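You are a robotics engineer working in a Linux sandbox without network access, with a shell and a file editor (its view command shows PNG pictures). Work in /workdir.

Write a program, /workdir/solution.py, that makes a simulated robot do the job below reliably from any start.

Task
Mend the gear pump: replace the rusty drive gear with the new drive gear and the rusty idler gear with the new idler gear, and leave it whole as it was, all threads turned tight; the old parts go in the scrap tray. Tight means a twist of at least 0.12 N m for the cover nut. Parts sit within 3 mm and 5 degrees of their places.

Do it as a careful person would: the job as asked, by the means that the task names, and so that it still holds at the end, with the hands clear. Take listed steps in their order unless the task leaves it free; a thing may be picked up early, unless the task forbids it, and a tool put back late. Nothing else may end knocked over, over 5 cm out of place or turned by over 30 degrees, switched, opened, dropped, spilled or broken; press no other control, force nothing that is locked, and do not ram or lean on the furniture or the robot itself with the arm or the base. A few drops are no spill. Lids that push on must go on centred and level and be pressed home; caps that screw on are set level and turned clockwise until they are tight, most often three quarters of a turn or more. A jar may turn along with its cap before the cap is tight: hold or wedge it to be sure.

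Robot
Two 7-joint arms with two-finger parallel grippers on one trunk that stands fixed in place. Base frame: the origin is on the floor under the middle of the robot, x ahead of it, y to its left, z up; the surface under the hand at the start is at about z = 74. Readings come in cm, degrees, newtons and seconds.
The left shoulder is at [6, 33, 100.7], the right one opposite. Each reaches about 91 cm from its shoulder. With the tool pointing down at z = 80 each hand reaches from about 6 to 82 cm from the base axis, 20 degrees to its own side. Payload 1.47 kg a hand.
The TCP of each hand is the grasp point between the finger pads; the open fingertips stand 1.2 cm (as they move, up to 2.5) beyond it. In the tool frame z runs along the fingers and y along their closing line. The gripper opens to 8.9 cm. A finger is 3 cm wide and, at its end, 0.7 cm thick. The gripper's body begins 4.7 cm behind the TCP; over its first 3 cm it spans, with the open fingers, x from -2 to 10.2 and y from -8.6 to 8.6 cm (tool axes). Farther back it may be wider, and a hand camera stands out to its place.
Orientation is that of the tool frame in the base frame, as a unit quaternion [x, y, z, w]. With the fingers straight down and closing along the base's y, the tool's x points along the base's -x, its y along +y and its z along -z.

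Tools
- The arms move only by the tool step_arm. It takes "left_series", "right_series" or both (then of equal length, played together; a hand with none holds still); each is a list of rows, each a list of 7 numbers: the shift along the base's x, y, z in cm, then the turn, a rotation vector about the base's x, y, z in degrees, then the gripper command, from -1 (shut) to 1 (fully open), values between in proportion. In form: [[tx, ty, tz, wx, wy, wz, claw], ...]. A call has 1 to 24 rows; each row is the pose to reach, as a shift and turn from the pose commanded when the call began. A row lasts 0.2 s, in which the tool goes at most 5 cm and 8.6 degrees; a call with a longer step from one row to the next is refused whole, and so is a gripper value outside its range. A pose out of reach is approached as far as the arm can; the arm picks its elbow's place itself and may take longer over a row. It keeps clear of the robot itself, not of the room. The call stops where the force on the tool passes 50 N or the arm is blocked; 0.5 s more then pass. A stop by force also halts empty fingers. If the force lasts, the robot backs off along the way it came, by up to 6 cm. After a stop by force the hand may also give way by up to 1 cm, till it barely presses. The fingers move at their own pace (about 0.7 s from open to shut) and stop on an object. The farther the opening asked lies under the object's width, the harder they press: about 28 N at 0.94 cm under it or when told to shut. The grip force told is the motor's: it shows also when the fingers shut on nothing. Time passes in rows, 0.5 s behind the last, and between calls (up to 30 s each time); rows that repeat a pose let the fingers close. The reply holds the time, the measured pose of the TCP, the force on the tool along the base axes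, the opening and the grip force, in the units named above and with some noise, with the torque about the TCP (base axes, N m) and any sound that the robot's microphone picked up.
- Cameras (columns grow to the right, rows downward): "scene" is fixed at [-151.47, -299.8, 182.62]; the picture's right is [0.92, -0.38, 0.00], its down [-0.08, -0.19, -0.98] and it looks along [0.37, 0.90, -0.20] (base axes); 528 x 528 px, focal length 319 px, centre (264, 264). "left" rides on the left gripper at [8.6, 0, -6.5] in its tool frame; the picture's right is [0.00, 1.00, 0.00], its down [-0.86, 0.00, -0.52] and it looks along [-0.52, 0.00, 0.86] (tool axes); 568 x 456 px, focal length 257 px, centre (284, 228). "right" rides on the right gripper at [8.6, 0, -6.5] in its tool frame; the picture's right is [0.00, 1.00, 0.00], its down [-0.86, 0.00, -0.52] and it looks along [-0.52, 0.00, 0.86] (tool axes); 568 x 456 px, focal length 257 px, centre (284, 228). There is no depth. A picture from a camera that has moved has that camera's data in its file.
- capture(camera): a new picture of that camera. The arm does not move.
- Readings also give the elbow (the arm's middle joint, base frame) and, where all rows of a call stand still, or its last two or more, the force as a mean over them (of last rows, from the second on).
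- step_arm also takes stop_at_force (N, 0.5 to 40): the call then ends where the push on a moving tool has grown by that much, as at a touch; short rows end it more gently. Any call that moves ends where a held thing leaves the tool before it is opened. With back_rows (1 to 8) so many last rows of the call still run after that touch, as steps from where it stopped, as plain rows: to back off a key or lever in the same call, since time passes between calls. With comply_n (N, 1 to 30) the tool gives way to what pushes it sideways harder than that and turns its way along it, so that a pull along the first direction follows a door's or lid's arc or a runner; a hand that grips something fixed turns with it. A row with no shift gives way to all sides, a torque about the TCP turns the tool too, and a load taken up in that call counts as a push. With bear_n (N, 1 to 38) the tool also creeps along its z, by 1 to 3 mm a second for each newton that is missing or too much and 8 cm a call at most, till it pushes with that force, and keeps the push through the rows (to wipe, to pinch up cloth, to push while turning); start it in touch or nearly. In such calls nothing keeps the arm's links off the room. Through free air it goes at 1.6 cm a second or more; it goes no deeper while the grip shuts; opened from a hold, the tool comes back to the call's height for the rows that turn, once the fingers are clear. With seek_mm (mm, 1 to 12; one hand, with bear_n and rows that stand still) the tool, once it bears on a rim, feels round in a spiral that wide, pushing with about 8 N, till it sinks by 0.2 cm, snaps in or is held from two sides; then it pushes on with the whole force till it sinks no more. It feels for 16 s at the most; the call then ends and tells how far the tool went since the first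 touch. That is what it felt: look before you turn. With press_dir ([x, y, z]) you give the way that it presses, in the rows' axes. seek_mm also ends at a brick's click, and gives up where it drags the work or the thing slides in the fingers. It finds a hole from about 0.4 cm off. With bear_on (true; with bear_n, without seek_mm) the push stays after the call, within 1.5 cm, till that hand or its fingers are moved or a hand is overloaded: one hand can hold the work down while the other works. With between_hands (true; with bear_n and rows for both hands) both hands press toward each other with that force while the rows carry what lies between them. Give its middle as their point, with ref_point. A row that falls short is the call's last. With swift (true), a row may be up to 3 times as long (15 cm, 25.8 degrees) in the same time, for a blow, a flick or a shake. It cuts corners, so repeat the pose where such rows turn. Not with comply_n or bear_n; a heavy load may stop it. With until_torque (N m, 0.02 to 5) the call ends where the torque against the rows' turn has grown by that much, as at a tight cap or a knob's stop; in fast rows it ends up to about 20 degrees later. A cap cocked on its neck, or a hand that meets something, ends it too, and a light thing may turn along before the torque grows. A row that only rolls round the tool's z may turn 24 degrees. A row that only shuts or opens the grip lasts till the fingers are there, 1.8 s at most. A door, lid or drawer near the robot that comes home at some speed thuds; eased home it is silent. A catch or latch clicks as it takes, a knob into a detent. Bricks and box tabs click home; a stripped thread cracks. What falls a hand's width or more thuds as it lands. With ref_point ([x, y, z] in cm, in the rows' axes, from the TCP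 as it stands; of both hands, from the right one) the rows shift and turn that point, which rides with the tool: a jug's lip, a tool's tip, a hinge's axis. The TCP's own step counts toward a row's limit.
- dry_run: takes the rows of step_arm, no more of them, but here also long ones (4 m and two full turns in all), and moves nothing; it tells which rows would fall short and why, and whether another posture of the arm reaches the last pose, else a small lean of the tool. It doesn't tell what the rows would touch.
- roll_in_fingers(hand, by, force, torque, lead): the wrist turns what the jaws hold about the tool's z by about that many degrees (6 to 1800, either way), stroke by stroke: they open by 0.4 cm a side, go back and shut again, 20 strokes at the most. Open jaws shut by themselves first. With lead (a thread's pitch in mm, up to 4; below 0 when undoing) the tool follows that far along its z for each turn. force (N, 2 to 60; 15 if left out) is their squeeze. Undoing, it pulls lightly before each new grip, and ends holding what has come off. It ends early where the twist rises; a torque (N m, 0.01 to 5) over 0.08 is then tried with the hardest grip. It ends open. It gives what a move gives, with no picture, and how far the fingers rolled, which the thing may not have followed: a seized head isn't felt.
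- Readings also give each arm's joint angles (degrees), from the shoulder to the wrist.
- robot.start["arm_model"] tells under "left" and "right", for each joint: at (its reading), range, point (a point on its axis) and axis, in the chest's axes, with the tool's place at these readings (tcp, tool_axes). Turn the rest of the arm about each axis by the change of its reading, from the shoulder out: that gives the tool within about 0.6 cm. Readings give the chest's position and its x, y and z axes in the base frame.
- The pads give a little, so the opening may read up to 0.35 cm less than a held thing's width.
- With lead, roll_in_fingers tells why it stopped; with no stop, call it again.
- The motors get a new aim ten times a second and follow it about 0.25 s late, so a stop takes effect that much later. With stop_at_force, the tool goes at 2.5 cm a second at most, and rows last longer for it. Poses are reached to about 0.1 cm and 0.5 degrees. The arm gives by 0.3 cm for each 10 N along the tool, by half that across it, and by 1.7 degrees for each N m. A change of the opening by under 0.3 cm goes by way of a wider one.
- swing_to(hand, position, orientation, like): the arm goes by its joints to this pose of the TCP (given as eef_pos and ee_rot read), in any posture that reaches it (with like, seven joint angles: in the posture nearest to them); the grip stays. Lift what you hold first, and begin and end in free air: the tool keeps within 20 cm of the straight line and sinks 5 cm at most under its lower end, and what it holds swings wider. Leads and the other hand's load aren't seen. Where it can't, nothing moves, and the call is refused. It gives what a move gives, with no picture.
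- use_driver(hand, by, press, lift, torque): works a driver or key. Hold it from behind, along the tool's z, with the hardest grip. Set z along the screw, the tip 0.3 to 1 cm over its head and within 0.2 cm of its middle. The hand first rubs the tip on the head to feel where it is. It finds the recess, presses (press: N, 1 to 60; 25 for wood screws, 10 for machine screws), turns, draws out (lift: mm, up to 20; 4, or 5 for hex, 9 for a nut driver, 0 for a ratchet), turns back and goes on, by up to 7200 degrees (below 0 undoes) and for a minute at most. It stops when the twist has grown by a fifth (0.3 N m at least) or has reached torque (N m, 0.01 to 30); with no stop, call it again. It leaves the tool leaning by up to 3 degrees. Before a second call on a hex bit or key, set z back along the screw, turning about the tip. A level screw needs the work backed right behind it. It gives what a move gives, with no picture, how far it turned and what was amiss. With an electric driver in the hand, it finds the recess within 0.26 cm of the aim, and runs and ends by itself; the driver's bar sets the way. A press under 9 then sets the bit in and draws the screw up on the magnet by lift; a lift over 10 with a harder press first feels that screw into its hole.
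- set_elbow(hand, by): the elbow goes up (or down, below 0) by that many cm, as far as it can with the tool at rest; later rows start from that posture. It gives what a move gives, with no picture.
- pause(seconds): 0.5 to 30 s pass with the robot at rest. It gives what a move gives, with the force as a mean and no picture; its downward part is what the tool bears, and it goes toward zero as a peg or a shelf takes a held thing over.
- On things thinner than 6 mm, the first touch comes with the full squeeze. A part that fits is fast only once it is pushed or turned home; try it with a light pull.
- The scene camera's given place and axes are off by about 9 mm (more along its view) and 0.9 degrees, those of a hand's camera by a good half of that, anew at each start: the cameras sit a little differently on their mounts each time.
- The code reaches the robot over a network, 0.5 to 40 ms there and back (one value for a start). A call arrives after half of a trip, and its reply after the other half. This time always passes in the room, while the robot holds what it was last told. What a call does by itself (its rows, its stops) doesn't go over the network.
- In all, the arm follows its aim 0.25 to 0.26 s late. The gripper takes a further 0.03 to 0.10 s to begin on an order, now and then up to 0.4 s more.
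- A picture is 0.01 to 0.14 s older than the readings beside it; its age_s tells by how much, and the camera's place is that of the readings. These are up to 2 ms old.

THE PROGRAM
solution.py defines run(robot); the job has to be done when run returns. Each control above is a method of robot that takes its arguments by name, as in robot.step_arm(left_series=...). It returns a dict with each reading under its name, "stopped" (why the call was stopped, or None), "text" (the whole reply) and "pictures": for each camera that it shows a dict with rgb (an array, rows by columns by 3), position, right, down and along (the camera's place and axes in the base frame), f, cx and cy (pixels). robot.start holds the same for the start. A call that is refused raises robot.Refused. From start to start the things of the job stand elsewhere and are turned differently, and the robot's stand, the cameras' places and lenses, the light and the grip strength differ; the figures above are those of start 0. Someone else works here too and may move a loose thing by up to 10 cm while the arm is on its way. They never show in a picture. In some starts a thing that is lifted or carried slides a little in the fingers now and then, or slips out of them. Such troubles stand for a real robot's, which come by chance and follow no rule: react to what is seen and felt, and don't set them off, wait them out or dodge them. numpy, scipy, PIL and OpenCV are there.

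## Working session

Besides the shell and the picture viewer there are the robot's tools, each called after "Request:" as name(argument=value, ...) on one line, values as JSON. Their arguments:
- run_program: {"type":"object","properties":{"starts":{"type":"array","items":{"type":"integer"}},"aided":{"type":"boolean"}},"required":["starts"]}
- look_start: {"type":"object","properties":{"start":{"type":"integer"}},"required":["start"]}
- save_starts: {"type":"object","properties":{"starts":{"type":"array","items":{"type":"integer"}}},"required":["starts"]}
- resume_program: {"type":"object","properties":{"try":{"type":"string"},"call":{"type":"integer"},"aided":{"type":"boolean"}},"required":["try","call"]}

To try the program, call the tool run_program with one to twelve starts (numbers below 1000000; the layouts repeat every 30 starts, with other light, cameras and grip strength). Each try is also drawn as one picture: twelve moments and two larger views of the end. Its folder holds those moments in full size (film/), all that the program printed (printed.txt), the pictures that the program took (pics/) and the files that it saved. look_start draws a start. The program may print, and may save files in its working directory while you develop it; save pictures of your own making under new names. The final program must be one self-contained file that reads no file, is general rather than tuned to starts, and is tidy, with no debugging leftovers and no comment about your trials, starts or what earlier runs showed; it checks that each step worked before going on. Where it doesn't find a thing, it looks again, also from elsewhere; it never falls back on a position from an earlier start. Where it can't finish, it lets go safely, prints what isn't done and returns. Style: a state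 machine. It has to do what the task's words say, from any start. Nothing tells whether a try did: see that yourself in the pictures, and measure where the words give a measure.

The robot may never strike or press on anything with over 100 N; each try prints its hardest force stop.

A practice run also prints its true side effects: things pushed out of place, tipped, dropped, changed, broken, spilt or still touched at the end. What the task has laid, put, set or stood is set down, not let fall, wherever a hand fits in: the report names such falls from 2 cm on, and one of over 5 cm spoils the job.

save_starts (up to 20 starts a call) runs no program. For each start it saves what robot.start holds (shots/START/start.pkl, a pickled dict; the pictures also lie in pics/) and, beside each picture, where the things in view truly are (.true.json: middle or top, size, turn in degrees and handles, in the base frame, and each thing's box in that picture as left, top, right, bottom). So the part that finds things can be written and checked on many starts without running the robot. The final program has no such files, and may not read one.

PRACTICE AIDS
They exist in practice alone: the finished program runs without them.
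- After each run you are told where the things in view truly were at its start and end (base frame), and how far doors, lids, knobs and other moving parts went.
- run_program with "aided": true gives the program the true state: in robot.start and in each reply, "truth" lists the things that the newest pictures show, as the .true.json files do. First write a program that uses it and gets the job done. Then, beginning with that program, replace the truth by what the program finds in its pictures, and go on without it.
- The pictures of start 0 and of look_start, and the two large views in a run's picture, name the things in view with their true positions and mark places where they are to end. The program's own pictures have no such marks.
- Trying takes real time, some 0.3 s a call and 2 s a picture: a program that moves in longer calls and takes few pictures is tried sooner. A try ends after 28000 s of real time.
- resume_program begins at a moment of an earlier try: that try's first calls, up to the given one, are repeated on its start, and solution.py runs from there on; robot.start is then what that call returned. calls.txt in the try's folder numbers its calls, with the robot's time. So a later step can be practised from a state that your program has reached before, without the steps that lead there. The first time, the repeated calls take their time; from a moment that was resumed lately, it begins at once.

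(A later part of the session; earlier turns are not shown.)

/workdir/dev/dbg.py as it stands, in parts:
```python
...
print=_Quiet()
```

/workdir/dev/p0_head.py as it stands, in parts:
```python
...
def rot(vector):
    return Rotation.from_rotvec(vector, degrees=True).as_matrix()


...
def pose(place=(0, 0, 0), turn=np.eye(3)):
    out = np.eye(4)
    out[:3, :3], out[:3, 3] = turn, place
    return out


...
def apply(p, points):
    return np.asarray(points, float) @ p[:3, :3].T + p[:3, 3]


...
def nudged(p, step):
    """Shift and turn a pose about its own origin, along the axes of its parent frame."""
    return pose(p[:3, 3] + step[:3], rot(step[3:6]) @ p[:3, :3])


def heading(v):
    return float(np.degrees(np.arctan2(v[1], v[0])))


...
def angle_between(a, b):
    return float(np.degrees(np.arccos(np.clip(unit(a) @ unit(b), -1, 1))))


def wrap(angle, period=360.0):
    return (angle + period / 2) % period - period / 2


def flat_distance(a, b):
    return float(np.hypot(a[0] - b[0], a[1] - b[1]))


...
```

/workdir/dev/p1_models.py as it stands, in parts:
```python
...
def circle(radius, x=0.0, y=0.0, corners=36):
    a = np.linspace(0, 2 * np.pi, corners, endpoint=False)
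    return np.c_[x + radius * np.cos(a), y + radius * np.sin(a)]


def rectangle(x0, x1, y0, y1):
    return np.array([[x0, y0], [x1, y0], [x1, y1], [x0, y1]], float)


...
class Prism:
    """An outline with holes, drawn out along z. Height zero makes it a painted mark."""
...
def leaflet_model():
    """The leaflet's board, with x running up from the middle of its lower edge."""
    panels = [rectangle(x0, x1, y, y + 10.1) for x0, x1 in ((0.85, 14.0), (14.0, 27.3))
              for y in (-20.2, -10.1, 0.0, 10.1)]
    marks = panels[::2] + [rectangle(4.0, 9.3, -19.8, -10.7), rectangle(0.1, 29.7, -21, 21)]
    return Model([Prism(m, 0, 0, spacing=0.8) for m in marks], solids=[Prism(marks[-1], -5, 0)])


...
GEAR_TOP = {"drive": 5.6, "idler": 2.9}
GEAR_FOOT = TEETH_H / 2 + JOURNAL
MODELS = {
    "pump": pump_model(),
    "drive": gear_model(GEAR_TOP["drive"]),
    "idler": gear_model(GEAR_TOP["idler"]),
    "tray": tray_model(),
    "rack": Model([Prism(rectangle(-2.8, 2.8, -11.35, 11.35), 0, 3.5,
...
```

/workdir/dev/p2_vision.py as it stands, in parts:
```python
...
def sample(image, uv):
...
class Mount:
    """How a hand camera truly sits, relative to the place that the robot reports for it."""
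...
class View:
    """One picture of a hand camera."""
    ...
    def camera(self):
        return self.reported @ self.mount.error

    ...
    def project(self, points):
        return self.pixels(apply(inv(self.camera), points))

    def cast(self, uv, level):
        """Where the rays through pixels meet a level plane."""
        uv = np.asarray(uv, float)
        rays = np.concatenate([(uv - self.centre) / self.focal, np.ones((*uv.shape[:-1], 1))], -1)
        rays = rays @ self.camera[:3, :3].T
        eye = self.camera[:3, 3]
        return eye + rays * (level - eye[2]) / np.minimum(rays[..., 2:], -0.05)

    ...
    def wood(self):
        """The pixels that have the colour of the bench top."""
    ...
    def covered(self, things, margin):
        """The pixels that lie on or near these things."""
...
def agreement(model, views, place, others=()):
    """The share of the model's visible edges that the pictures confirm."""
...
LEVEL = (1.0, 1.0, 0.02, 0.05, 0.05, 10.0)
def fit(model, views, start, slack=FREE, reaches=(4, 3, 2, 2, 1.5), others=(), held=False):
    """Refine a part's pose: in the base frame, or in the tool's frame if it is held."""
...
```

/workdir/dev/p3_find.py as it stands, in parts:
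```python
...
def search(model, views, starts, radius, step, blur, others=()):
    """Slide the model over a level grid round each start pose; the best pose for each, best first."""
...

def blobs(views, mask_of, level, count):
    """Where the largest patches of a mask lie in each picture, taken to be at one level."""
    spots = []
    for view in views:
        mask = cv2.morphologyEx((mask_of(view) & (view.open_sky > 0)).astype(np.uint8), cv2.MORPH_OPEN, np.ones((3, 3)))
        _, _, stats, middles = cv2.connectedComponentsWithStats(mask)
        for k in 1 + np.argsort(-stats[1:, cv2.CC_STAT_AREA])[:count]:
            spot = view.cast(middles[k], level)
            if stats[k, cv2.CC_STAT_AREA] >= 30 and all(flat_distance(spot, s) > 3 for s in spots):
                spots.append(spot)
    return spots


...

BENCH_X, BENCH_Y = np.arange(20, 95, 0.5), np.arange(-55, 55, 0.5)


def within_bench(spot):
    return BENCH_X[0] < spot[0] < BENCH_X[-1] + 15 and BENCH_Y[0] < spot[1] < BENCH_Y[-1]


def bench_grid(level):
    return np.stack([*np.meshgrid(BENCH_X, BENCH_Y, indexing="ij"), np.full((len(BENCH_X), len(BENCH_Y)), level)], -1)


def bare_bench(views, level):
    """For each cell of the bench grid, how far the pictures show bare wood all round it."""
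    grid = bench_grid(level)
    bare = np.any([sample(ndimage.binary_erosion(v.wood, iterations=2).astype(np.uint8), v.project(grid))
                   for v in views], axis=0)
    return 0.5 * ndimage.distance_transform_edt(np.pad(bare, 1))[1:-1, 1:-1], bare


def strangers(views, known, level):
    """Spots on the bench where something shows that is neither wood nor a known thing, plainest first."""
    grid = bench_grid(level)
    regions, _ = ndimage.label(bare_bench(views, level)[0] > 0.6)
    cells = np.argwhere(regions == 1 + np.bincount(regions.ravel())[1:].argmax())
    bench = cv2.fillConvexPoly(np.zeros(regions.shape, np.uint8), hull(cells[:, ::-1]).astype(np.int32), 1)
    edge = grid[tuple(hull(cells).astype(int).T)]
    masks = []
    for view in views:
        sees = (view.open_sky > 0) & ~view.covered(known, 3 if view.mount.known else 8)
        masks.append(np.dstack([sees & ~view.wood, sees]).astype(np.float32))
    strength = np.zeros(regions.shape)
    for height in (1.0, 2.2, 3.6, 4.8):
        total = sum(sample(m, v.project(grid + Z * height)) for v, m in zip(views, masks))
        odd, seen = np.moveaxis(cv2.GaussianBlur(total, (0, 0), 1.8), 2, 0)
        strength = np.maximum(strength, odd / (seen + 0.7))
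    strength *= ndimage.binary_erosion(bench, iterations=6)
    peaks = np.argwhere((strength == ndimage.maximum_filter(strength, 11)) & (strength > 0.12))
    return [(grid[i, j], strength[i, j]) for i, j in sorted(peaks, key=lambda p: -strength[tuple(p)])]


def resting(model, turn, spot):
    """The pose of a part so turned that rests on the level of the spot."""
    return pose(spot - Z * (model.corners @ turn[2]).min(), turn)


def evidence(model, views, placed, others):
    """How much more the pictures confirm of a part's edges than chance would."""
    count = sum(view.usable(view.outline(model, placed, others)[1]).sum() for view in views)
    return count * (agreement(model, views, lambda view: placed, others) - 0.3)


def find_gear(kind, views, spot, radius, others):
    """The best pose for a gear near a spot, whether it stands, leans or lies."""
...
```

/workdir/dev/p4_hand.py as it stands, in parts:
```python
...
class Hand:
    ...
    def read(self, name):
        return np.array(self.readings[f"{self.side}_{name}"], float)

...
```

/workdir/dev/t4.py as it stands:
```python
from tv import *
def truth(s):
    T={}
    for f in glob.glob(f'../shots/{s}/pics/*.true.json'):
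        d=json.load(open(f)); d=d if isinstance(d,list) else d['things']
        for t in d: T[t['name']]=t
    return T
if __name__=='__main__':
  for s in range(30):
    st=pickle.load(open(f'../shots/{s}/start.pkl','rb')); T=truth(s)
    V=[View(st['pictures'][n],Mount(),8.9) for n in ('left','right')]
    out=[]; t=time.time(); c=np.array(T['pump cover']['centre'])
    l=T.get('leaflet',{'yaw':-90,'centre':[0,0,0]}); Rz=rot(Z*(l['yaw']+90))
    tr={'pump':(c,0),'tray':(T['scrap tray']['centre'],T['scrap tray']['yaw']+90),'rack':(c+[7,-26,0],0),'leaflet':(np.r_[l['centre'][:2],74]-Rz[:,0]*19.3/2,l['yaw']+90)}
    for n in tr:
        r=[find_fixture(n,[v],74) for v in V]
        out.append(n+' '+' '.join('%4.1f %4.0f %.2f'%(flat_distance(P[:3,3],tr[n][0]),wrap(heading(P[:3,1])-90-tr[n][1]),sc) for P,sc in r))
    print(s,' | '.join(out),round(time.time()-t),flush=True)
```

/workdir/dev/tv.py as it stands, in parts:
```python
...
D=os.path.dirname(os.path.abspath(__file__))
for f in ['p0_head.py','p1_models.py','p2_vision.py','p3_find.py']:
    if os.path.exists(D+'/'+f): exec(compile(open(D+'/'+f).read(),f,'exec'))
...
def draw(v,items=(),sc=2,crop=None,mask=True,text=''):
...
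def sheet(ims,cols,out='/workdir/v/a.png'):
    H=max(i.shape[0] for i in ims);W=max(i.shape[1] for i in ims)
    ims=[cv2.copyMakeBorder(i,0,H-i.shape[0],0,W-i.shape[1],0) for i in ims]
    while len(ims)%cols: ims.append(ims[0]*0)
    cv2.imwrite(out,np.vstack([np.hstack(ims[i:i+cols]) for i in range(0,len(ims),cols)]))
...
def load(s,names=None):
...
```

```bash
cd /workdir/dev; python3 - <<'E'
s=open('p3_find.py').read()
i=s.index('def blobs'); j=s.index('BENCH_X, BENCH_Y =')
s=s[:i]+'''def home_in(model, views, starts, radius, slack=LEVEL):
    """Search a large thing coarsely, then finely; returns its pose and the agreement."""
    found = []
    for rough in search(model, views, starts, radius, 0.8, 3.5)[:3]:
        near = [nudged(rough, np.r_[0, 0, 0, Z * a]) for a in (-6, -3, 0, 3, 6)]
        found.append(fit(model, views, search(model, views, near, 1.5, 0.3, 2.0)[0], slack, (6, 4, 3, 2, 2)))
    return max(found, key=lambda f: f[1])


def find_pump(view, level):
    """Poses for the pump, from green patches that have bench round them, each with a score."""
    green = cv2.morphologyEx(((view.purple < -0.2) & ~view.wood & (view.open_sky > 0)).astype(np.uint8),
                             cv2.MORPH_OPEN, np.ones((2, 2)))
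    _, _, stats, middles = cv2.connectedComponentsWithStats(green)
    ring = np.c_[circle(11.0), np.zeros(36)]
    found, tried = [], []
    for k in 1 + np.argsort(-stats[1:, cv2.CC_STAT_AREA])[:30]:
        spot = view.cast(middles[k], level + 3.5) - Z * 3.5
        among_wood = sample(view.wood.astype(np.uint8), view.project(spot + ring)).mean()
        if among_wood > 0.35 and len(tried) < 4 and all(flat_distance(spot, s) > 4 for s in tried):
            tried.append(spot)
            starts = [pose(spot + Z * z, rot(Z * yaw)) for yaw in range(0, 360, 15) for z in (-0.6, 0.6)]
            where, score = home_in(MODELS["pump"], [view], starts, 6.5, (1, 1, 0.5, 0.5, 0.5, 10))
            found.append((pose(np.r_[where[:2, 3], level], rot(Z * heading(where[:3, 0]))), score))
    return found


def find_fixture(name, views, centre, radius):
    """Find the tray, the rack or the leaflet; returns its pose and the agreement."""
    yaws, tilt = (range(-42, 43, 6), -63) if name == "leaflet" else (range(-90, 90, 9), 0)
    return home_in(MODELS[name], views, [pose(centre, rot(Z * yaw) @ rot(Y * tilt)) for yaw in yaws], radius)


'''+s[j:]
i=s.index('def within_bench'); j=s.index('def bench_grid')
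s=s[:i]+s[j:]
open('p3_find.py','w').write(s)
s=open('t4.py').read()
s=s[:s.index("if __name__")]+'''if __name__=='__main__':
  for s in range(30):
    st=pickle.load(open(f'../shots/{s}/start.pkl','rb')); T=truth(s)
    V=[View(st['pictures'][n],Mount(),8.9) for n in ('left','right')]
    t=time.time(); c=np.array(T['pump cover']['centre'])
    r=sorted([f for v in V for f in find_pump(v,74)],key=lambda f:-f[1])
    print(s,' | '.join('%4.1f %4.0f %.2f'%(flat_distance(P[:3,3],c),wrap(heading(P[:3,0])),sc) for P,sc in r),round(time.time()-t),flush=True)
'''
open('t4.py','w').write(s)
E
timeout 570 python3 t4.py
cat > t5.py <<'E'
from tv import *
ims=[]
for s in [1,37,70,18,23,28,27,8]:
    V,T=load(s); c=np.r_[T['pump cover']['centre'][:2],74]; t=time.time()
    l=T['leaflet']; Rz=rot(Z*(l['yaw']+90))
    tr={'tray':(T['scrap tray']['centre'],T['scrap tray']['yaw']+90),'rack':(c+[7,-26,0],0),'leaflet':(np.r_[l['centre'][:2],74]-Rz[:,0]*19.3/2,l['yaw']+90)}
    W=[V[n] for n in ('sL','sR','L0','R0')]; K={'pump':pose(c)}; out=[]
    for n in tr:
        P,sc=find_fixture(n,W,c+([22,0,0] if n=='leaflet' else [0,-5,0]),36); K[n]=P
        out.append(n+' %4.1f %4.0f %.2f'%(flat_distance(P[:3,3],tr[n][0]),wrap(heading(P[:3,1])-90-tr[n][1]),sc))
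    print(s,' | '.join(out),round(time.time()-t),flush=True)
    known=[(MODELS[n],P) for n,P in K.items()]
    W=[V[n] for n in ('sL','sR','L0','L1','L2','L3','R0','R1','R2','R3')]
    S=strangers(W,known,74); print('   ',[(p[:2].tolist(),round(float(w),2)) for p,w in S],[(T[k]['centre'],T[k]['tilt']) for k in T if 'new' in k])
    pickle.dump((K,S),open(f'k{s}.pkl','wb'))
    ims.append(draw(V['R0'],known,0.9))
sheet(ims,4)
E
python3 t5.py
```

```text
0  0.2   -1 0.75 |  1.3   -1 0.71 | 59.7   70 0.23 | 58.1  -91 0.21 | 29.1   -0 0.17 | 44.8   22 0.15 4
1  0.6   -1 0.74 |  0.7    0 0.72 | 51.9 -170 0.54 | 66.0  -80 0.27 | 29.5  158 0.21 | 65.8  -76 0.20 | 55.3   90 0.18 | 39.5   -9 0.18 5
2  0.1    1 0.79 |  1.2    1 0.56 | 64.7 -171 0.38 | 33.9   34 0.34 | 64.4   90 0.18 | 65.4  113 0.15 4
3  0.3   -0 0.81 |  0.2   -0 0.70 | 54.7 -170 0.36 | 23.8  122 0.27 | 56.5  -90 0.18 | 56.1   89 0.17 4
4  0.3   -0 0.80 |  0.4   -0 0.73 | 52.1 -172 0.47 | 43.7 -166 0.31 | 48.2    4 0.17 | 20.5 -180 0.16 4
5  0.6    0 0.82 |  0.9   -0 0.72 | 49.3 -171 0.40 | 42.7 -128 0.32 | 57.1  -90 0.19 | 45.8   22 0.19 | 58.0  -94 0.18 | 65.2   90 0.14 5
6  0.8    0 0.76 |  0.1   -0 0.68 | 68.9 -178 0.53 | 57.3  -90 0.18 | 65.3   90 0.17 | 56.5  -90 0.17 3
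7  1.0   -0 0.73 |  0.5    1 0.71 | 60.0  168 0.50 | 55.6  -89 0.20 | 55.8  -89 0.19 | 28.5    1 0.19 | 41.5    2 0.16 | 39.3    0 0.13 5
8  0.3   -1 0.73 |  0.5   -1 0.65 | 60.0 -172 0.41 | 43.2  178 0.21 | 25.6  162 0.18 | 26.7    3 0.17 | 38.8    2 0.14 4
9  1.0   -1 0.69 |  0.7   -1 0.68 | 65.5 -175 0.45 | 59.5   90 0.18 | 23.5  178 0.13 | 37.0   16 0.12 4
10  0.5   -0 0.78 |  0.1   -1 0.67 | 50.9 -169 0.49 | 63.7  -96 0.21 | 36.6   -1 0.17 | 57.0  -90 0.17 | 55.8  -90 0.16 4
11  0.5   -1 0.70 |  0.8   -1 0.70 | 61.4  176 0.44 | 62.1 -157 0.37 | 54.6  -91 0.20 | 24.1 -179 0.16 | 37.6   20 0.15 | 35.5    2 0.10 5
12  0.8   -0 0.69 |  0.2   -1 0.66 | 62.8 -169 0.50 | 40.3 -179 0.19 | 25.2    2 0.18 | 35.9    1 0.14 | 34.2    3 0.12 4
13  0.6   -0 0.77 |  0.6    0 0.68 | 70.8    2 0.52 | 62.2 -168 0.35 | 58.4   90 0.18 3
14  0.5    0 0.79 |  0.3   -1 0.68 | 59.6 -176 0.39 | 66.2  -81 0.24 | 55.9  -90 0.17 3
15  0.7    0 0.79 |  0.7   -1 0.69 | 61.8  170 0.47 | 66.9  110 0.22 | 42.1   21 0.20 | 20.3  180 0.17 4
16  0.8   -0 0.79 |  0.8   -1 0.71 | 52.4  169 0.43 | 56.9  -91 0.20 | 56.9  -91 0.20 3
17  1.3   -0 0.76 | 47.3 -178 0.57 |  3.1    1 0.40 | 36.5  180 0.22 | 39.1   -6 0.17 | 26.9 -173 0.14 4
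18  0.9    0 0.74 |  1.4   -2 0.69 | 51.0 -178 0.46 | 59.6 -106 0.31 | 73.2  157 0.27 | 41.5   21 0.20 | 57.5  -90 0.19 | 57.4  -90 0.19 5
19  0.5   -1 0.72 |  0.3   -0 0.72 | 47.9 -177 0.53 | 23.3  180 0.10 2
20  0.8   -0 0.78 |  0.6   -1 0.70 | 51.1  168 0.44 | 44.4   22 0.22 | 67.8  108 0.20 | 56.6   90 0.20 4
21  0.8   -0 0.81 |  0.6   -1 0.73 | 62.1 -169 0.43 | 58.9  -90 0.20 | 27.9   -0 0.18 3
22  0.4    0 0.76 |  0.5   -0 0.69 | 67.0  180 0.51 | 49.0 -177 0.43 | 41.1   22 0.23 | 56.6   90 0.18 | 57.5   91 0.18 4
23  0.9   -1 0.76 |  0.9   -0 0.74 | 48.7  163 0.48 | 36.3    0 0.20 | 57.2   90 0.16 3
24  0.4    0 0.80 |  0.4   -1 0.71 | 71.5  176 0.43 | 60.8 -170 0.42 | 28.8   -0 0.19 | 46.2   21 0.18 3
25  0.3   -0 0.77 |  0.5   -1 0.72 | 42.5    3 0.22 | 56.7  -89 0.22 | 56.2  -91 0.21 | 28.1    0 0.17 3
26  0.2    0 0.74 |  0.6   -1 0.64 | 64.6 -168 0.35 | 55.9  -90 0.23 | 57.1 -102 0.22 | 30.2   22 0.22 | 34.5 -178 0.13 4
27  0.5   -0 0.76 |  0.1   -0 0.68 | 64.9 -170 0.48 | 30.8  157 0.24 | 36.7   -1 0.18 | 19.6 -180 0.11 4
28  0.7   -0 0.77 |  0.6   -0 0.68 | 57.7   90 0.18 | 57.8  -90 0.18 | 58.8 -112 0.14 3
29  0.0    0 0.82 |  0.2   -1 0.71 | 63.4  177 0.41 | 57.9   90 0.18 | 28.2    0 0.17 3
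1 tray  0.1   -0 0.56 | rack  0.1   -0 0.59 | leaflet  0.3   -0 0.53 10
    [([58.5, 1.0], 0.87), ([76.0, 27.0], 0.79), ([71.5, -40.5], 0.73), ([78.5, -40.5], 0.69), ([38.0, 22.5], 0.67), ([91.0, -38.0], 0.62), ([38.0, 30.5], 0.61), ([38.5, -23.5], 0.59), ([39.0, -38.0], 0.58), ([38.5, -16.0], 0.57), ([72.0, -34.5], 0.56), ([38.5, 10.0], 0.56), ([52.5, -40.0], 0.49), ([77.5, -35.5], 0.49), ([39.0, 51.0], 0.45), ([49.5, -34.5], 0.37), ([90.0, -31.0], 0.17)] [([75.1, 26.7, 78.7], 0), ([59.2, 1.0, 76.5], 118)]
37 tray  0.3    0 0.43 | rack  0.2   -1 0.32 | leaflet  0.2   -1 0.42 10
    [([54.0, -24.5], 0.85), ([61.0, 13.5], 0.77), ([33.0, -2.5], 0.64), ([33.5, -42.5], 0.63), ([33.0, 24.5], 0.54), ([32.5, 8.5], 0.54), ([33.0, 33.5], 0.51), ([91.0, 26.0], 0.44), ([66.0, -51.0], 0.4), ([91.0, -35.0], 0.37), ([33.0, 42.0], 0.36), ([80.5, -51.5], 0.36), ([72.0, 48.0], 0.33), ([74.5, -50.0], 0.32), ([91.0, -45.5], 0.29), ([91.0, 33.5], 0.28), ([91.0, 38.0], 0.24), ([86.0, 49.0], 0.13), ([78.0, 15.0], 0.13)] [([61.2, 13.1, 78.7], 0), ([54.6, -24.4, 76.1], 90)]
70 tray  0.3    0 0.52 | rack  0.2   -0 0.61 | leaflet  0.4    1 0.54 9
    [([43.0, 20.5], 0.81), ([50.5, -22.0], 0.81), ([91.0, 34.5], 0.81), ([91.0, -37.5], 0.8), ([91.0, 41.0], 0.74), ([29.0, 11.0], 0.71), ([29.5, -27.0], 0.66), ([66.5, -50.0], 0.63), ([82.0, -49.0], 0.59), ([90.5, 51.0], 0.58), ([72.0, 16.0], 0.58), ([76.5, 17.0], 0.55), ([29.0, 35.5], 0.54), ([29.0, 51.0], 0.54), ([55.5, -48.0], 0.44), ([53.0, -44.0], 0.4), ([51.0, -40.5], 0.36), ([35.0, -50.0], 0.36), ([35.5, -50.0], 0.36), ([36.0, -50.0], 0.36), ([36.5, -50.0], 0.36), ([37.0, -50.0], 0.36), ([37.5, -50.0], 0.36), ([38.0, -50.0], 0.36), ([38.5, -50.0], 0.36), ([39.0, -50.0], 0.36), ([39.5, -50.0], 0.36), ([58.5, -41.0], 0.35), ([69.0, -41.0], 0.3), ([45.5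, -12.0], 0.15)] [([49.2, -22.0, 76.7], 64), ([43.2, 20.5, 77.4], 0)]
18 tray  0.1    0 0.63 | rack  0.3   -0 0.48 | leaflet  0.2    1 0.50 9
    [([90.0, -23.0], 0.85), ([91.0, -34.5], 0.84), ([68.0, -16.0], 0.81), ([29.0, -29.0], 0.78), ([29.0, -34.0], 0.78), ([86.5, -49.0], 0.73), ([28.5, 6.0], 0.73), ([73.0, -50.0], 0.73), ([52.5, -18.5], 0.7), ([79.5, -50.0], 0.64), ([28.5, 51.0], 0.56), ([55.5, -50.0], 0.54), ([28.5, 33.5], 0.54), ([54.5, -45.0], 0.49), ([78.0, -5.5], 0.47), ([52.5, -41.5], 0.45), ([29.0, 44.5], 0.42), ([36.0, -48.0], 0.41), ([29.5, -43.0], 0.36), ([52.5, -36.5], 0.22)] [([52.3, -18.9, 78.7], 0), ([67.1, -16.1, 76.1], 90)]
23 tray  0.4    0 0.41 | rack  0.7   -0 0.41 | leaflet  0.3   -2 0.39 10
    [([90.5, -20.5], 0.85), ([90.0, -34.5], 0.85), ([71.0, -8.0], 0.78), ([68.0, -21.0], 0.78), ([79.0, -49.5], 0.75), ([28.5, 10.0], 0.74), ([85.5, -49.5], 0.74), ([72.5, 1.0], 0.69), ([29.0, -34.0], 0.61), ([29.0, -25.5], 0.56), ([29.5, 37.0], 0.56), ([28.5, 42.5], 0.54), ([28.5, 51.0], 0.5), ([53.0, -47.5], 0.48), ([51.0, -43.5], 0.46), ([65.0, -39.5], 0.43), ([49.5, -40.0], 0.42), ([71.0, -40.5], 0.35), ([36.0, -46.5], 0.33), ([29.5, -46.0], 0.32), ([36.5, -42.5], 0.32), ([37.0, -39.0], 0.31), ([66.5, 47.0], 0.22), ([79.0, -18.0], 0.21), ([63.0, 45.0], 0.19), ([75.5, -30.0], 0.18), ([79.5, -4.5], 0.17), ([64.0, -26.0], 0.14)] [([71.0, -7.9, 78.7], 0), ([68.4, -20.9, 76.4], 125)]
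28 tray  0.1    0 0.55 | rack  0.2    0 0.66 | leaflet  0.3    0 0.51 10
    [([46.5, -30.5], 0.84), ([86.5, 26.5], 0.81), ([30.5, -6.0], 0.77), ([86.0, -44.5], 0.72), ([24.0, -1.0], 0.71), ([86.5, 40.5], 0.7), ([24.0, 27.0], 0.67), ([24.0, 10.5], 0.66), ([24.0, 32.5], 0.64), ([24.0, -35.5], 0.63), ([24.0, -42.5], 0.62), ([86.0, -51.5], 0.58), ([24.0, 43.0], 0.56), ([49.0, 51.0], 0.41), ([84.5, 51.0], 0.4), ([65.5, 48.5], 0.33), ([55.5, -51.0], 0.32), ([46.0, -51.0], 0.3), ([55.0, 51.0], 0.3), ([41.0, 47.5], 0.28), ([74.5, -51.5], 0.22), ([63.0, -51.0], 0.22), ([79.5, 49.5], 0.17), ([75.0, 43.5], 0.17), ([77.0, 46.5], 0.17), ([79.5, -50.0], 0.17), ([32.0, 50.5], 0.15), ([32.5, 47.0], 0.13)] [([45.1, -30.7, 76.5], 67), ([31.2, -5.9, 77.4], 0)]
27 tray  0.1   -0 0.59 | rack  0.2    0 0.54 | leaflet  0.4   -0 0.58 10
    [([75.0, 17.0], 0.84), ([79.5, -49.5], 0.81), ([75.5, -1.5], 0.76), ([88.5, -49.5], 0.74), ([38.5, 16.5], 0.55), ([38.0, 11.5], 0.53), ([39.0, 44.5], 0.46), ([38.0, -22.0], 0.43), ([38.5, -33.0], 0.37), ([38.5, 51.0], 0.37), ([42.0, -50.0], 0.36), ([42.5, -50.0], 0.36), ([43.0, -50.0], 0.36), ([43.5, -50.0], 0.36), ([44.0, -50.0], 0.36), ([44.5, -50.0], 0.36), ([45.0, -50.0], 0.36), ([45.5, -50.0], 0.36), ([46.0, -50.0], 0.36), ([46.5, -50.0], 0.36), ([47.0, -50.0], 0.36), ([47.5, -50.0], 0.36), ([48.0, -50.0], 0.36), ([54.0, -50.0], 0.36), ([90.0, 48.0], 0.21), ([91.0, 44.5], 0.21)] [([74.8, -1.1, 78.7], 0), ([73.8, 16.8, 77.4], 0)]
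8 tray  0.2    0 0.63 | rack  0.2    0 0.61 | leaflet  0.3    0 0.50 10
    [([70.0, 12.0], 0.82), ([70.5, 5.5], 0.8), ([70.5, -50.5], 0.69), ([38.5, -27.5], 0.68), ([76.5, -50.0], 0.66), ([38.5, 6.0], 0.64), ([87.0, -48.0], 0.59), ([38.5, 33.5], 0.54), ([47.5, -50.5], 0.53), ([51.5, -50.5], 0.52), ([61.5, -50.5], 0.52), ([38.5, 45.5], 0.49), ([41.5, -50.0], 0.46), ([70.0, -41.5], 0.43), ([38.5, 24.5], 0.38), ([55.5, -45.0], 0.35), ([61.0, -46.5], 0.35), ([56.0, -41.5], 0.35), ([90.5, 49.0], 0.19)] [([69.5, 11.9, 78.7], 0), ([70.4, 5.4, 77.4], 0)]
```

View /workdir/v/a.png

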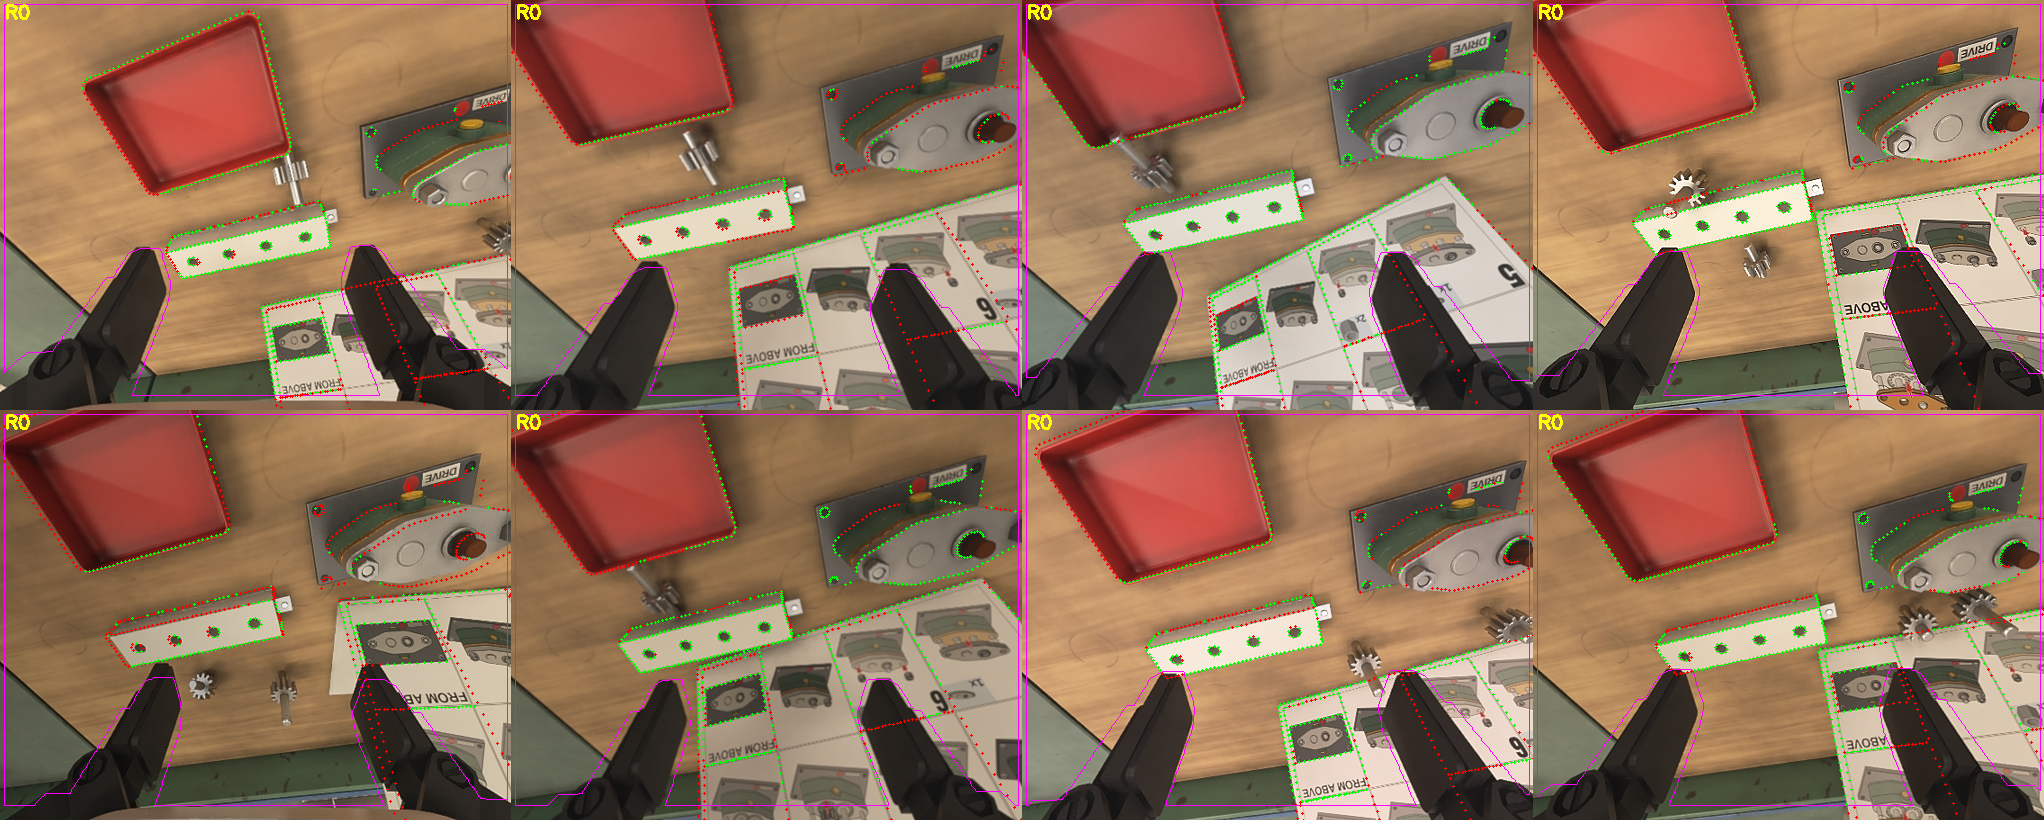

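```bash
cd /workdir/dev; python3 - <<'E'
s=open('p3_find.py').read()
i=s.index('def strangers'); j=s.index('def resting')
s=s[:i]+'''def strangers(views, known, level):
    """Spots on the bench where a small thing shows that isn't one of the known ones, plainest first."""
    grid, masks = bench_grid(level), []
    for view in views:
        sees = (view.open_sky > 0) & ~view.covered(known, 3)
        odd = cv2.morphologyEx((sees & ~view.wood).astype(np.uint8), cv2.MORPH_OPEN, np.ones((2, 2)))
        _, labels, stats, middles = cv2.connectedComponentsWithStats(odd)
        scale = np.linalg.norm(view.cast(middles, level + 3) - view.camera[:3, 3], axis=1) / view.focal
        small = (stats[:, 2:4].max(1) * scale < 18) & (scale < 0.25)
        sees &= (odd == 0) | small[labels]
        masks.append(np.dstack([sees & (odd > 0), sees]).astype(np.float32))
    strength = np.zeros(grid.shape[:2])
    for height in (1.0, 2.2, 3.6, 4.8):
        total = sum(sample(m, v.project(grid + Z * height)) for v, m in zip(views, masks))
        odd, seen = np.moveaxis(cv2.GaussianBlur(total, (0, 0), 1.8), 2, 0)
        strength = np.maximum(strength, odd / (seen + 0.7))
    strength *= ndimage.uniform_filter(bare_bench(views, level) > 0, 21, output=float) > 0.25
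    spots = []
    while strength.max() > 0.12:
        spots.append((grid[np.unravel_index(strength.argmax(), strength.shape)],strength.max()))
        strength *= np.linalg.norm(grid - spots[-1][0], axis=2) > 3.5
    return spots


'''+s[j:]
s=s.replace("[1:-1, 1:-1], bare\n","[1:-1, 1:-1]\n")
open('p3_find.py','w').write(s)
s=open('p1_models.py').read()
s=s.replace("solids=[Prism(marks[-1], -5, 0)])","\n                 solids=[Prism(marks[-1], -5, 0), Prism(rectangle(2.5, 20, -21, 21), -17.5, -5)])").replace("for m in marks], \n","for m in marks],\n")
open('p1_models.py','w').write(s)
E
cat > t6.py <<'E'
from tv import *
ims=[]
for s in [1,37,70,18,23,28,27,8]:
    V,T=load(s); K,_=pickle.load(open(f'k{s}.pkl','rb'))
    known=[(MODELS[n],P) for n,P in K.items()]
    W=[V[n] for n in ('sL','sR','L0','L1','L2','L3','R0','R1','R2','R3')]
    S=strangers(W,known,74); print(s,[(p[:2].tolist(),round(float(w),2)) for p,w in S])
    for kind in ('drive','idler'):
        g=T[f'new {kind} gear']; print('  true',kind,g['centre'],g['tilt'],g['yaw'])
        p=min((p for p,w in S),key=lambda p:flat_distance(p,g['centre']))
        U=[v for n,v in V.items() if n.startswith(kind)]
        for k2 in ('drive','idler'):
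            t=time.time(); P,sc=find_gear(k2,U,p,2.0,known)
            off=(GEAR_TOP[k2]-GEAR_FOOT)/2
            print('     ',k2,apply(P,[0,0,off]),'tilt %.0f az %.0f'%(angle_between(P[:3,2],Z),heading(P[:3,2])),'ph %.1f'%(wrap(heading(P[:3,0])-g['yaw'],30)),'%.2f %.0f'%(sc,evidence(MODELS[k2],U,P,known)),round(time.time()-t,1))
            if k2==kind: ims+=[draw(v,[(MODELS[k2],P)],1.5,crop=170,text=f'{s} {sc:.2f}') for v in U[:2]]
sheet(ims,8)
E
python3 t6.py
```

```text
1 [([58.5, 1.0], 0.85), ([75.0, 26.5], 0.78), ([78.0, 28.5], 0.69), ([61.0, -1.5], 0.4), ([81.0, 30.5], 0.34), ([58.0, 4.5], 0.34), ([38.5, 54.5], 0.33), ([57.5, -2.5], 0.33), ([62.0, 2.0], 0.33), ([33.5, 31.0], 0.31), ([37.5, 28.5], 0.25), ([81.0, 26.5], 0.22), ([39.5, 51.0], 0.21), ([55.0, 1.5], 0.2), ([90.0, -31.0], 0.15), ([88.0, -28.0], 0.13)]
  true drive [75.1, 26.7, 78.7] 0 -117.0
      drive [75.127 26.658 78.76 ] tilt 0 az -178 ph -0.1 0.57 132 0.7
      idler [75.133 26.659 77.41 ] tilt 0 az -93 ph -0.1 0.54 107 0.6
  true idler [59.2, 1.0, 76.5] 118 -1.0
      drive [59.566  0.974 76.635] tilt 62 az -1 ph 1.1 0.42 89 1.1
      idler [59.253  0.972 76.476] tilt 120 az 180 ph 0.2 0.45 112 0.9
37 [([54.0, -24.5], 0.84), ([28.0, -52.0], 0.79), ([61.0, 13.5], 0.76), ([28.5, -48.5], 0.74), ([29.0, -45.0], 0.65), ([33.5, -43.0], 0.63), ([32.5, -46.5], 0.62), ([53.5, -21.0], 0.6), ([34.5, -39.5], 0.59), ([30.0, -55.0], 0.59), ([27.0, 47.5], 0.59), ([27.0, 51.5], 0.59), ([28.0, -41.5], 0.58), ([27.5, 44.0], 0.58), ([31.5, -50.5], 0.56), ([28.5, -38.0], 0.55), ([27.0, 5.0], 0.54), ([29.0, 54.5], 0.52), ([94.5, 26.5], 0.5), ([28.5, 40.5], 0.49), ([63.0, 16.5], 0.48), ([27.0, 1.0], 0.48), ([57.5, -24.0], 0.47), ([51.0, -26.5], 0.43), ([35.0, -36.0], 0.41), ([54.5, -28.0], 0.4), ([30.5, -35.0], 0.39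), ([30.0, 49.5], 0.39), ([30.5, 46.0], 0.37), ([31.5, 38.5], 0.37), ([33.5, -32.5], 0.37), ([32.0, 42.0], 0.37), ([32.5, 35.0], 0.35), ([57.0, -20.5], 0.35), ([29.0, 8.0], 0.33), ([34.5, -29.0], 0.32), ([50.5, -23.0], 0.32), ([91.0, 25.5], 0.3), ([27.0, 31.5], 0.3), ([36.0, -45.5], 0.27), ([33.5, 31.5], 0.25), ([37.0, -42.0], 0.2), ([65.0, 13.5], 0.19), ([50.0, -19.5], 0.18), ([59.5, 17.0], 0.18), ([35.0, -49.0], 0.18), ([68.0, 21.5], 0.17), ([34.5, 44.5], 0.15), ([33.5, -53.5], 0.15), ([66.0, 18.5], 0.15), ([65.5, -51.0], 0.15), ([29.0, 36.0], 0.14), ([59.0, 20.5], 0.12)]
  true drive [61.2, 13.1, 78.7] 0 68.0
      drive [61.12  13.145 78.753] tilt 0 az -156 ph 0.6 0.37 34 1.0
      idler [61.15  13.164 77.406] tilt 0 az 58 ph 1.7 0.32 11 0.8
  true idler [54.6, -24.4, 76.1] 90 96.0
      drive [ 54.93  -24.327  75.712] tilt 94 az 9 ph 9.5 0.28 -15 1.4
      idler [ 54.582 -24.456  75.665] tilt 90 az -173 ph -0.0 0.36 43 1.2
70 [([43.0, 20.5], 0.81), ([50.5, -22.0], 0.79), ([24.0, -38.0], 0.74), ([25.0, -34.5], 0.73), ([24.0, -42.0], 0.72), ([26.0, -31.0], 0.66), ([94.5, 36.5], 0.59), ([24.0, -46.0], 0.59), ([91.0, 35.0], 0.59), ([26.5, 54.5], 0.58), ([27.5, 51.0], 0.57), ([50.0, -18.5], 0.55), ([28.5, -33.5], 0.55), ([88.5, 32.5], 0.55), ([27.5, -37.0], 0.54), ([29.0, -29.0], 0.53), ([41.0, 23.5], 0.51), ([94.0, 40.0], 0.5), ([50.0, -25.5], 0.48), ([47.0, -21.5], 0.48), ([54.0, -22.5], 0.45), ([24.5, -49.5], 0.45), ([28.5, 47.5], 0.44), ([27.0, -44.0], 0.4), ([29.5, -25.5], 0.39), ([28.0, -40.5], 0.37), ([53.0, -16.5], 0.36), ([87.5, 36.0], 0.34), ([90.5, 38.5], 0.34), ([94.0, 33.0], 0.3), ([46.5, -26.5], 0.29), ([25.0, 18.0], 0.28), ([31.5, -31.5], 0.27), ([26.0, -27.0], 0.23), ([30.0, 53.5], 0.23), ([31.0, -36.0], 0.22), ([44.5, 24.0], 0.2), ([39.0, 20.5], 0.18), ([28.0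, 16.0], 0.17), ([30.0, -22.0], 0.17), ([49.5, -15.0], 0.16), ([37.5, 24.0], 0.16), ([27.5, -47.5], 0.14), ([86.0, 30.0], 0.13), ([24.0, 52.0], 0.13)]
  true drive [49.2, -22.0, 76.7] 64 -97.0
      drive [ 49.31  -21.893  76.732] tilt 66 az 179 ph 1.7 0.34 33 1.4
      idler [ 50.53  -21.951  76.13 ] tilt 67 az 178 ph 2.5 0.32 12 1.2
  true idler [43.2, 20.5, 77.4] 0 -162.0
      drive [43.198 20.488 78.754] tilt 0 az -116 ph 0.9 0.50 147 1.4
      idler [43.197 20.488 77.404] tilt 0 az -113 ph 0.9 0.56 181 1.2
18 [([68.0, -16.0], 0.81), ([52.5, -18.5], 0.69), ([65.0, -14.0], 0.62), ([23.5, -41.5], 0.59), ([26.5, -37.0], 0.59), ([28.0, -33.5], 0.58), ([70.5, -18.5], 0.55), ([53.5, -22.0], 0.53), ([22.5, 34.0], 0.51), ([29.0, -30.0], 0.44), ([27.0, -40.5], 0.42), ([24.0, -45.0], 0.41), ([54.0, -25.5], 0.39), ([52.5, -36.5], 0.23), ([24.5, -34.0], 0.22), ([50.5, -25.0], 0.21), ([52.5, -31.0], 0.21), ([71.5, -15.0], 0.19), ([30.0, -36.5], 0.19), ([65.0, -18.0], 0.17), ([65.5, -10.5], 0.16), ([61.5, -14.5], 0.16), ([50.0, -21.0], 0.15), ([31.5, -33.0], 0.15), ([68.5, -12.5], 0.14), ([25.0, 31.5], 0.13)]
  true drive [52.3, -18.9, 78.7] 0 111.0
      drive [ 52.218 -18.924  78.736] tilt 0 az -68 ph 0.6 0.49 142 1.0
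      idler [ 52.219 -18.922  77.384] tilt 0 az 73 ph 0.5 0.48 126 0.9
  true idler [67.1, -16.1, 76.1] 90 92.0
      drive [ 68.33  -16.192  75.896] tilt 90 az 2 ph 1.5 0.47 91 0.7
      idler [ 67.488 -14.799  76.051] tilt 66 az -98 ph -13.9 0.26 -18 0.6
23 [([71.5, -7.5], 0.78), ([68.0, -20.5], 0.73), ([75.0, -8.5], 0.61), ([24.5, 54.5], 0.59), ([23.5, -36.5], 0.59), ([23.5, -28.5], 0.59), ([24.0, 51.0], 0.59), ([23.5, -32.5], 0.59), ([23.5, -40.5], 0.58), ([27.5, 52.0], 0.58), ([25.0, -25.0], 0.57), ([22.5, 36.0], 0.53), ([65.0, -18.5], 0.53), ([24.5, -44.0], 0.52), ([24.5, 47.5], 0.5), ([71.0, -22.5], 0.49), ([26.5, -30.5], 0.48), ([26.5, -34.5], 0.47), ([26.0, -21.5], 0.44), ([26.5, -38.5], 0.42), ([28.0, -27.0], 0.38), ([28.0, 48.5], 0.38), ([30.0, 54.5], 0.37), ([26.5, 44.5], 0.37), ([29.0, -23.5], 0.36), ([28.5, 41.5], 0.35), ([68.0, -7.0], 0.34), ([29.5, -32.5], 0.33), ([72.5, -11.0], 0.32), ([29.0, -19.5], 0.3), ([77.0, -11.5], 0.29), ([84.0, -15.0], 0.26), ([27.5, -42.0], 0.25), ([66.0, -39.5], 0.24), ([81.0, -13.0], 0.24), ([30.0, 45.5], 0.23), ([29.5, 38.0], 0.23), ([78.0, -16.5], 0.21), ([29.5, -36.5], 0.2), ([66.5, 47.5], 0.19), ([74.0, -5.0], 0.19), ([80.0, -4.0], 0.18), ([63.0, 45.0], 0.17), ([30.0, -16.0], 0.16), ([69.5, -41.0], 0.16), ([81.5, -9.0], 0.16), ([80.0, -19.5], 0.16), ([25.5, 18.5], 0.15), ([64.0, -6.5], 0.15), ([64.0, -15.0], 0.14), ([25.0, 33.5], 0.14), ([64.5, -26.0], 0.13), ([66.0, -10.0], 0.13), ([31.0, -29.0], 0.13), ([59.5, -8.5], 0.12), ([28.5, 16.5], 0.12), ([74.5, -14.0], 0.12)]
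  true drive [71.0, -7.9, 78.7] 0 -13.0
      drive [71.149 -7.986 78.749] tilt 0 az -35 ph 0.3 0.27 -18 0.7
      idler [70.311 -7.928 77.4  ] tilt 0 az 55 ph -0.3 0.21 -42 0.6
  true idler [68.4, -20.9, 76.4] 125 156.0
      drive [ 67.406 -20.142  75.874] tilt 110 az 108 ph -10.9 0.22 -43 0.7
      idler [ 68.035 -20.718  75.919] tilt 128 az 2 ph 0.2 0.34 20 0.6
28 [([46.5, -30.5], 0.84), ([31.5, -6.0], 0.77), ([23.0, 33.0], 0.68), ([20.0, 37.0], 0.67), ([47.0, -27.0], 0.6), ([20.0, 42.0], 0.59), ([20.0, 46.0], 0.59), ([22.5, 39.5], 0.59), ([20.0, 50.5], 0.58), ([23.0, 44.0], 0.58), ([20.0, 31.0], 0.58), ([23.0, 29.0], 0.56), ([47.0, -34.0], 0.53), ([50.0, -31.0], 0.53), ([23.0, 48.0], 0.51), ([28.0, -7.0], 0.5), ([20.0, 54.5], 0.49), ([43.5, -28.5], 0.48), ([24.5, 36.5], 0.43), ([43.5, -32.5], 0.41), ([24.0, 25.5], 0.39), ([41.5, -35.5], 0.24), ([40.5, -30.5], 0.22), ([49.5, -24.5], 0.22), ([25.5, 41.5], 0.21), ([26.0, 31.0], 0.21), ([23.0, 52.5], 0.19), ([20.0, 27.0], 0.18), ([24.5, -7.5], 0.16), ([29.0, -3.5], 0.14)]
  true drive [45.1, -30.7, 76.5] 67 -99.0
      drive [ 45.124 -30.685  76.418] tilt 67 az 177 ph 10.8 0.35 37 1.2
      idler [ 46.358 -30.748  75.874] tilt 67 az 177 ph 10.7 0.36 39 0.9
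  true idler [31.2, -5.9, 77.4] 0 -63.0
      drive [31.206 -5.865 78.774] tilt 0 az -95 ph 0.1 0.49 140 1.2
      idler [31.205 -5.865 77.423] tilt 0 az -133 ph 0.0 0.54 172 1.0
27 [([74.0, 16.5], 0.82), ([77.0, 18.5], 0.72), ([75.5, -1.5], 0.72), ([35.0, 54.5], 0.53), ([79.0, -1.0], 0.5), ([33.0, 13.0], 0.47), ([32.5, 9.5], 0.44), ([37.5, 52.0], 0.38), ([38.5, 48.5], 0.36), ([39.0, 45.0], 0.28), ([79.5, 21.0], 0.27), ([78.5, -4.5], 0.26), ([94.5, 48.0], 0.24), ([82.5, -1.5], 0.23), ([91.5, 45.0], 0.19), ([80.0, 16.5], 0.19), ([40.0, 54.5], 0.14), ([34.0, 51.0], 0.13), ([34.0, 16.5], 0.13)]
  true drive [74.8, -1.1, 78.7] 0 127.0
      drive [75.034 -1.079 78.75 ] tilt 0 az -102 ph -0.3 0.37 34 0.8
      idler [74.935 -1.273 77.397] tilt 0 az -177 ph -0.2 0.40 44 0.7
  true idler [73.8, 16.8, 77.4] 0 47.0
      drive [73.838 16.741 78.739] tilt 0 az -160 ph -0.5 0.49 100 0.7
      idler [73.837 16.741 77.387] tilt 0 az -165 ph -0.4 0.54 115 0.6
8 [([69.5, 12.0], 0.8), ([70.5, 5.5], 0.79), ([32.5, -45.0], 0.59), ([32.5, -41.0], 0.58), ([33.5, -37.5], 0.54), ([33.0, -48.5], 0.5), ([73.0, 13.0], 0.43), ([35.5, -43.0], 0.39), ([35.5, -34.5], 0.38), ([36.5, -39.5], 0.37), ([73.5, 3.5], 0.37), ([38.0, -32.0], 0.37), ([38.5, -36.5], 0.36), ([38.5, -28.5], 0.35), ([73.5, 7.5], 0.3), ([36.0, -46.5], 0.3), ([39.0, -25.0], 0.23), ([70.5, 15.5], 0.2), ([90.5, 49.0], 0.17), ([93.0, 51.5], 0.17), ([39.0, -42.0], 0.16), ([86.5, -38.5], 0.14), ([34.5, -31.0], 0.14), ([88.0, 46.5], 0.13)]
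  true drive [69.5, 11.9, 78.7] 0 -150.0
      drive [69.48  11.86  78.735] tilt 0 az -167 ph -1.0 0.46 78 0.7
      idler [69.479 11.86  77.388] tilt 0 az -160 ph -1.0 0.43 61 0.6
  true idler [70.4, 5.4, 77.4] 0 -178.0
      drive [70.369  5.319 78.738] tilt 0 az -134 ph -0.6 0.39 42 0.8
      idler [70.359  5.317 77.386] tilt 0 az -145 ph -0.5 0.44 65 0.8
```

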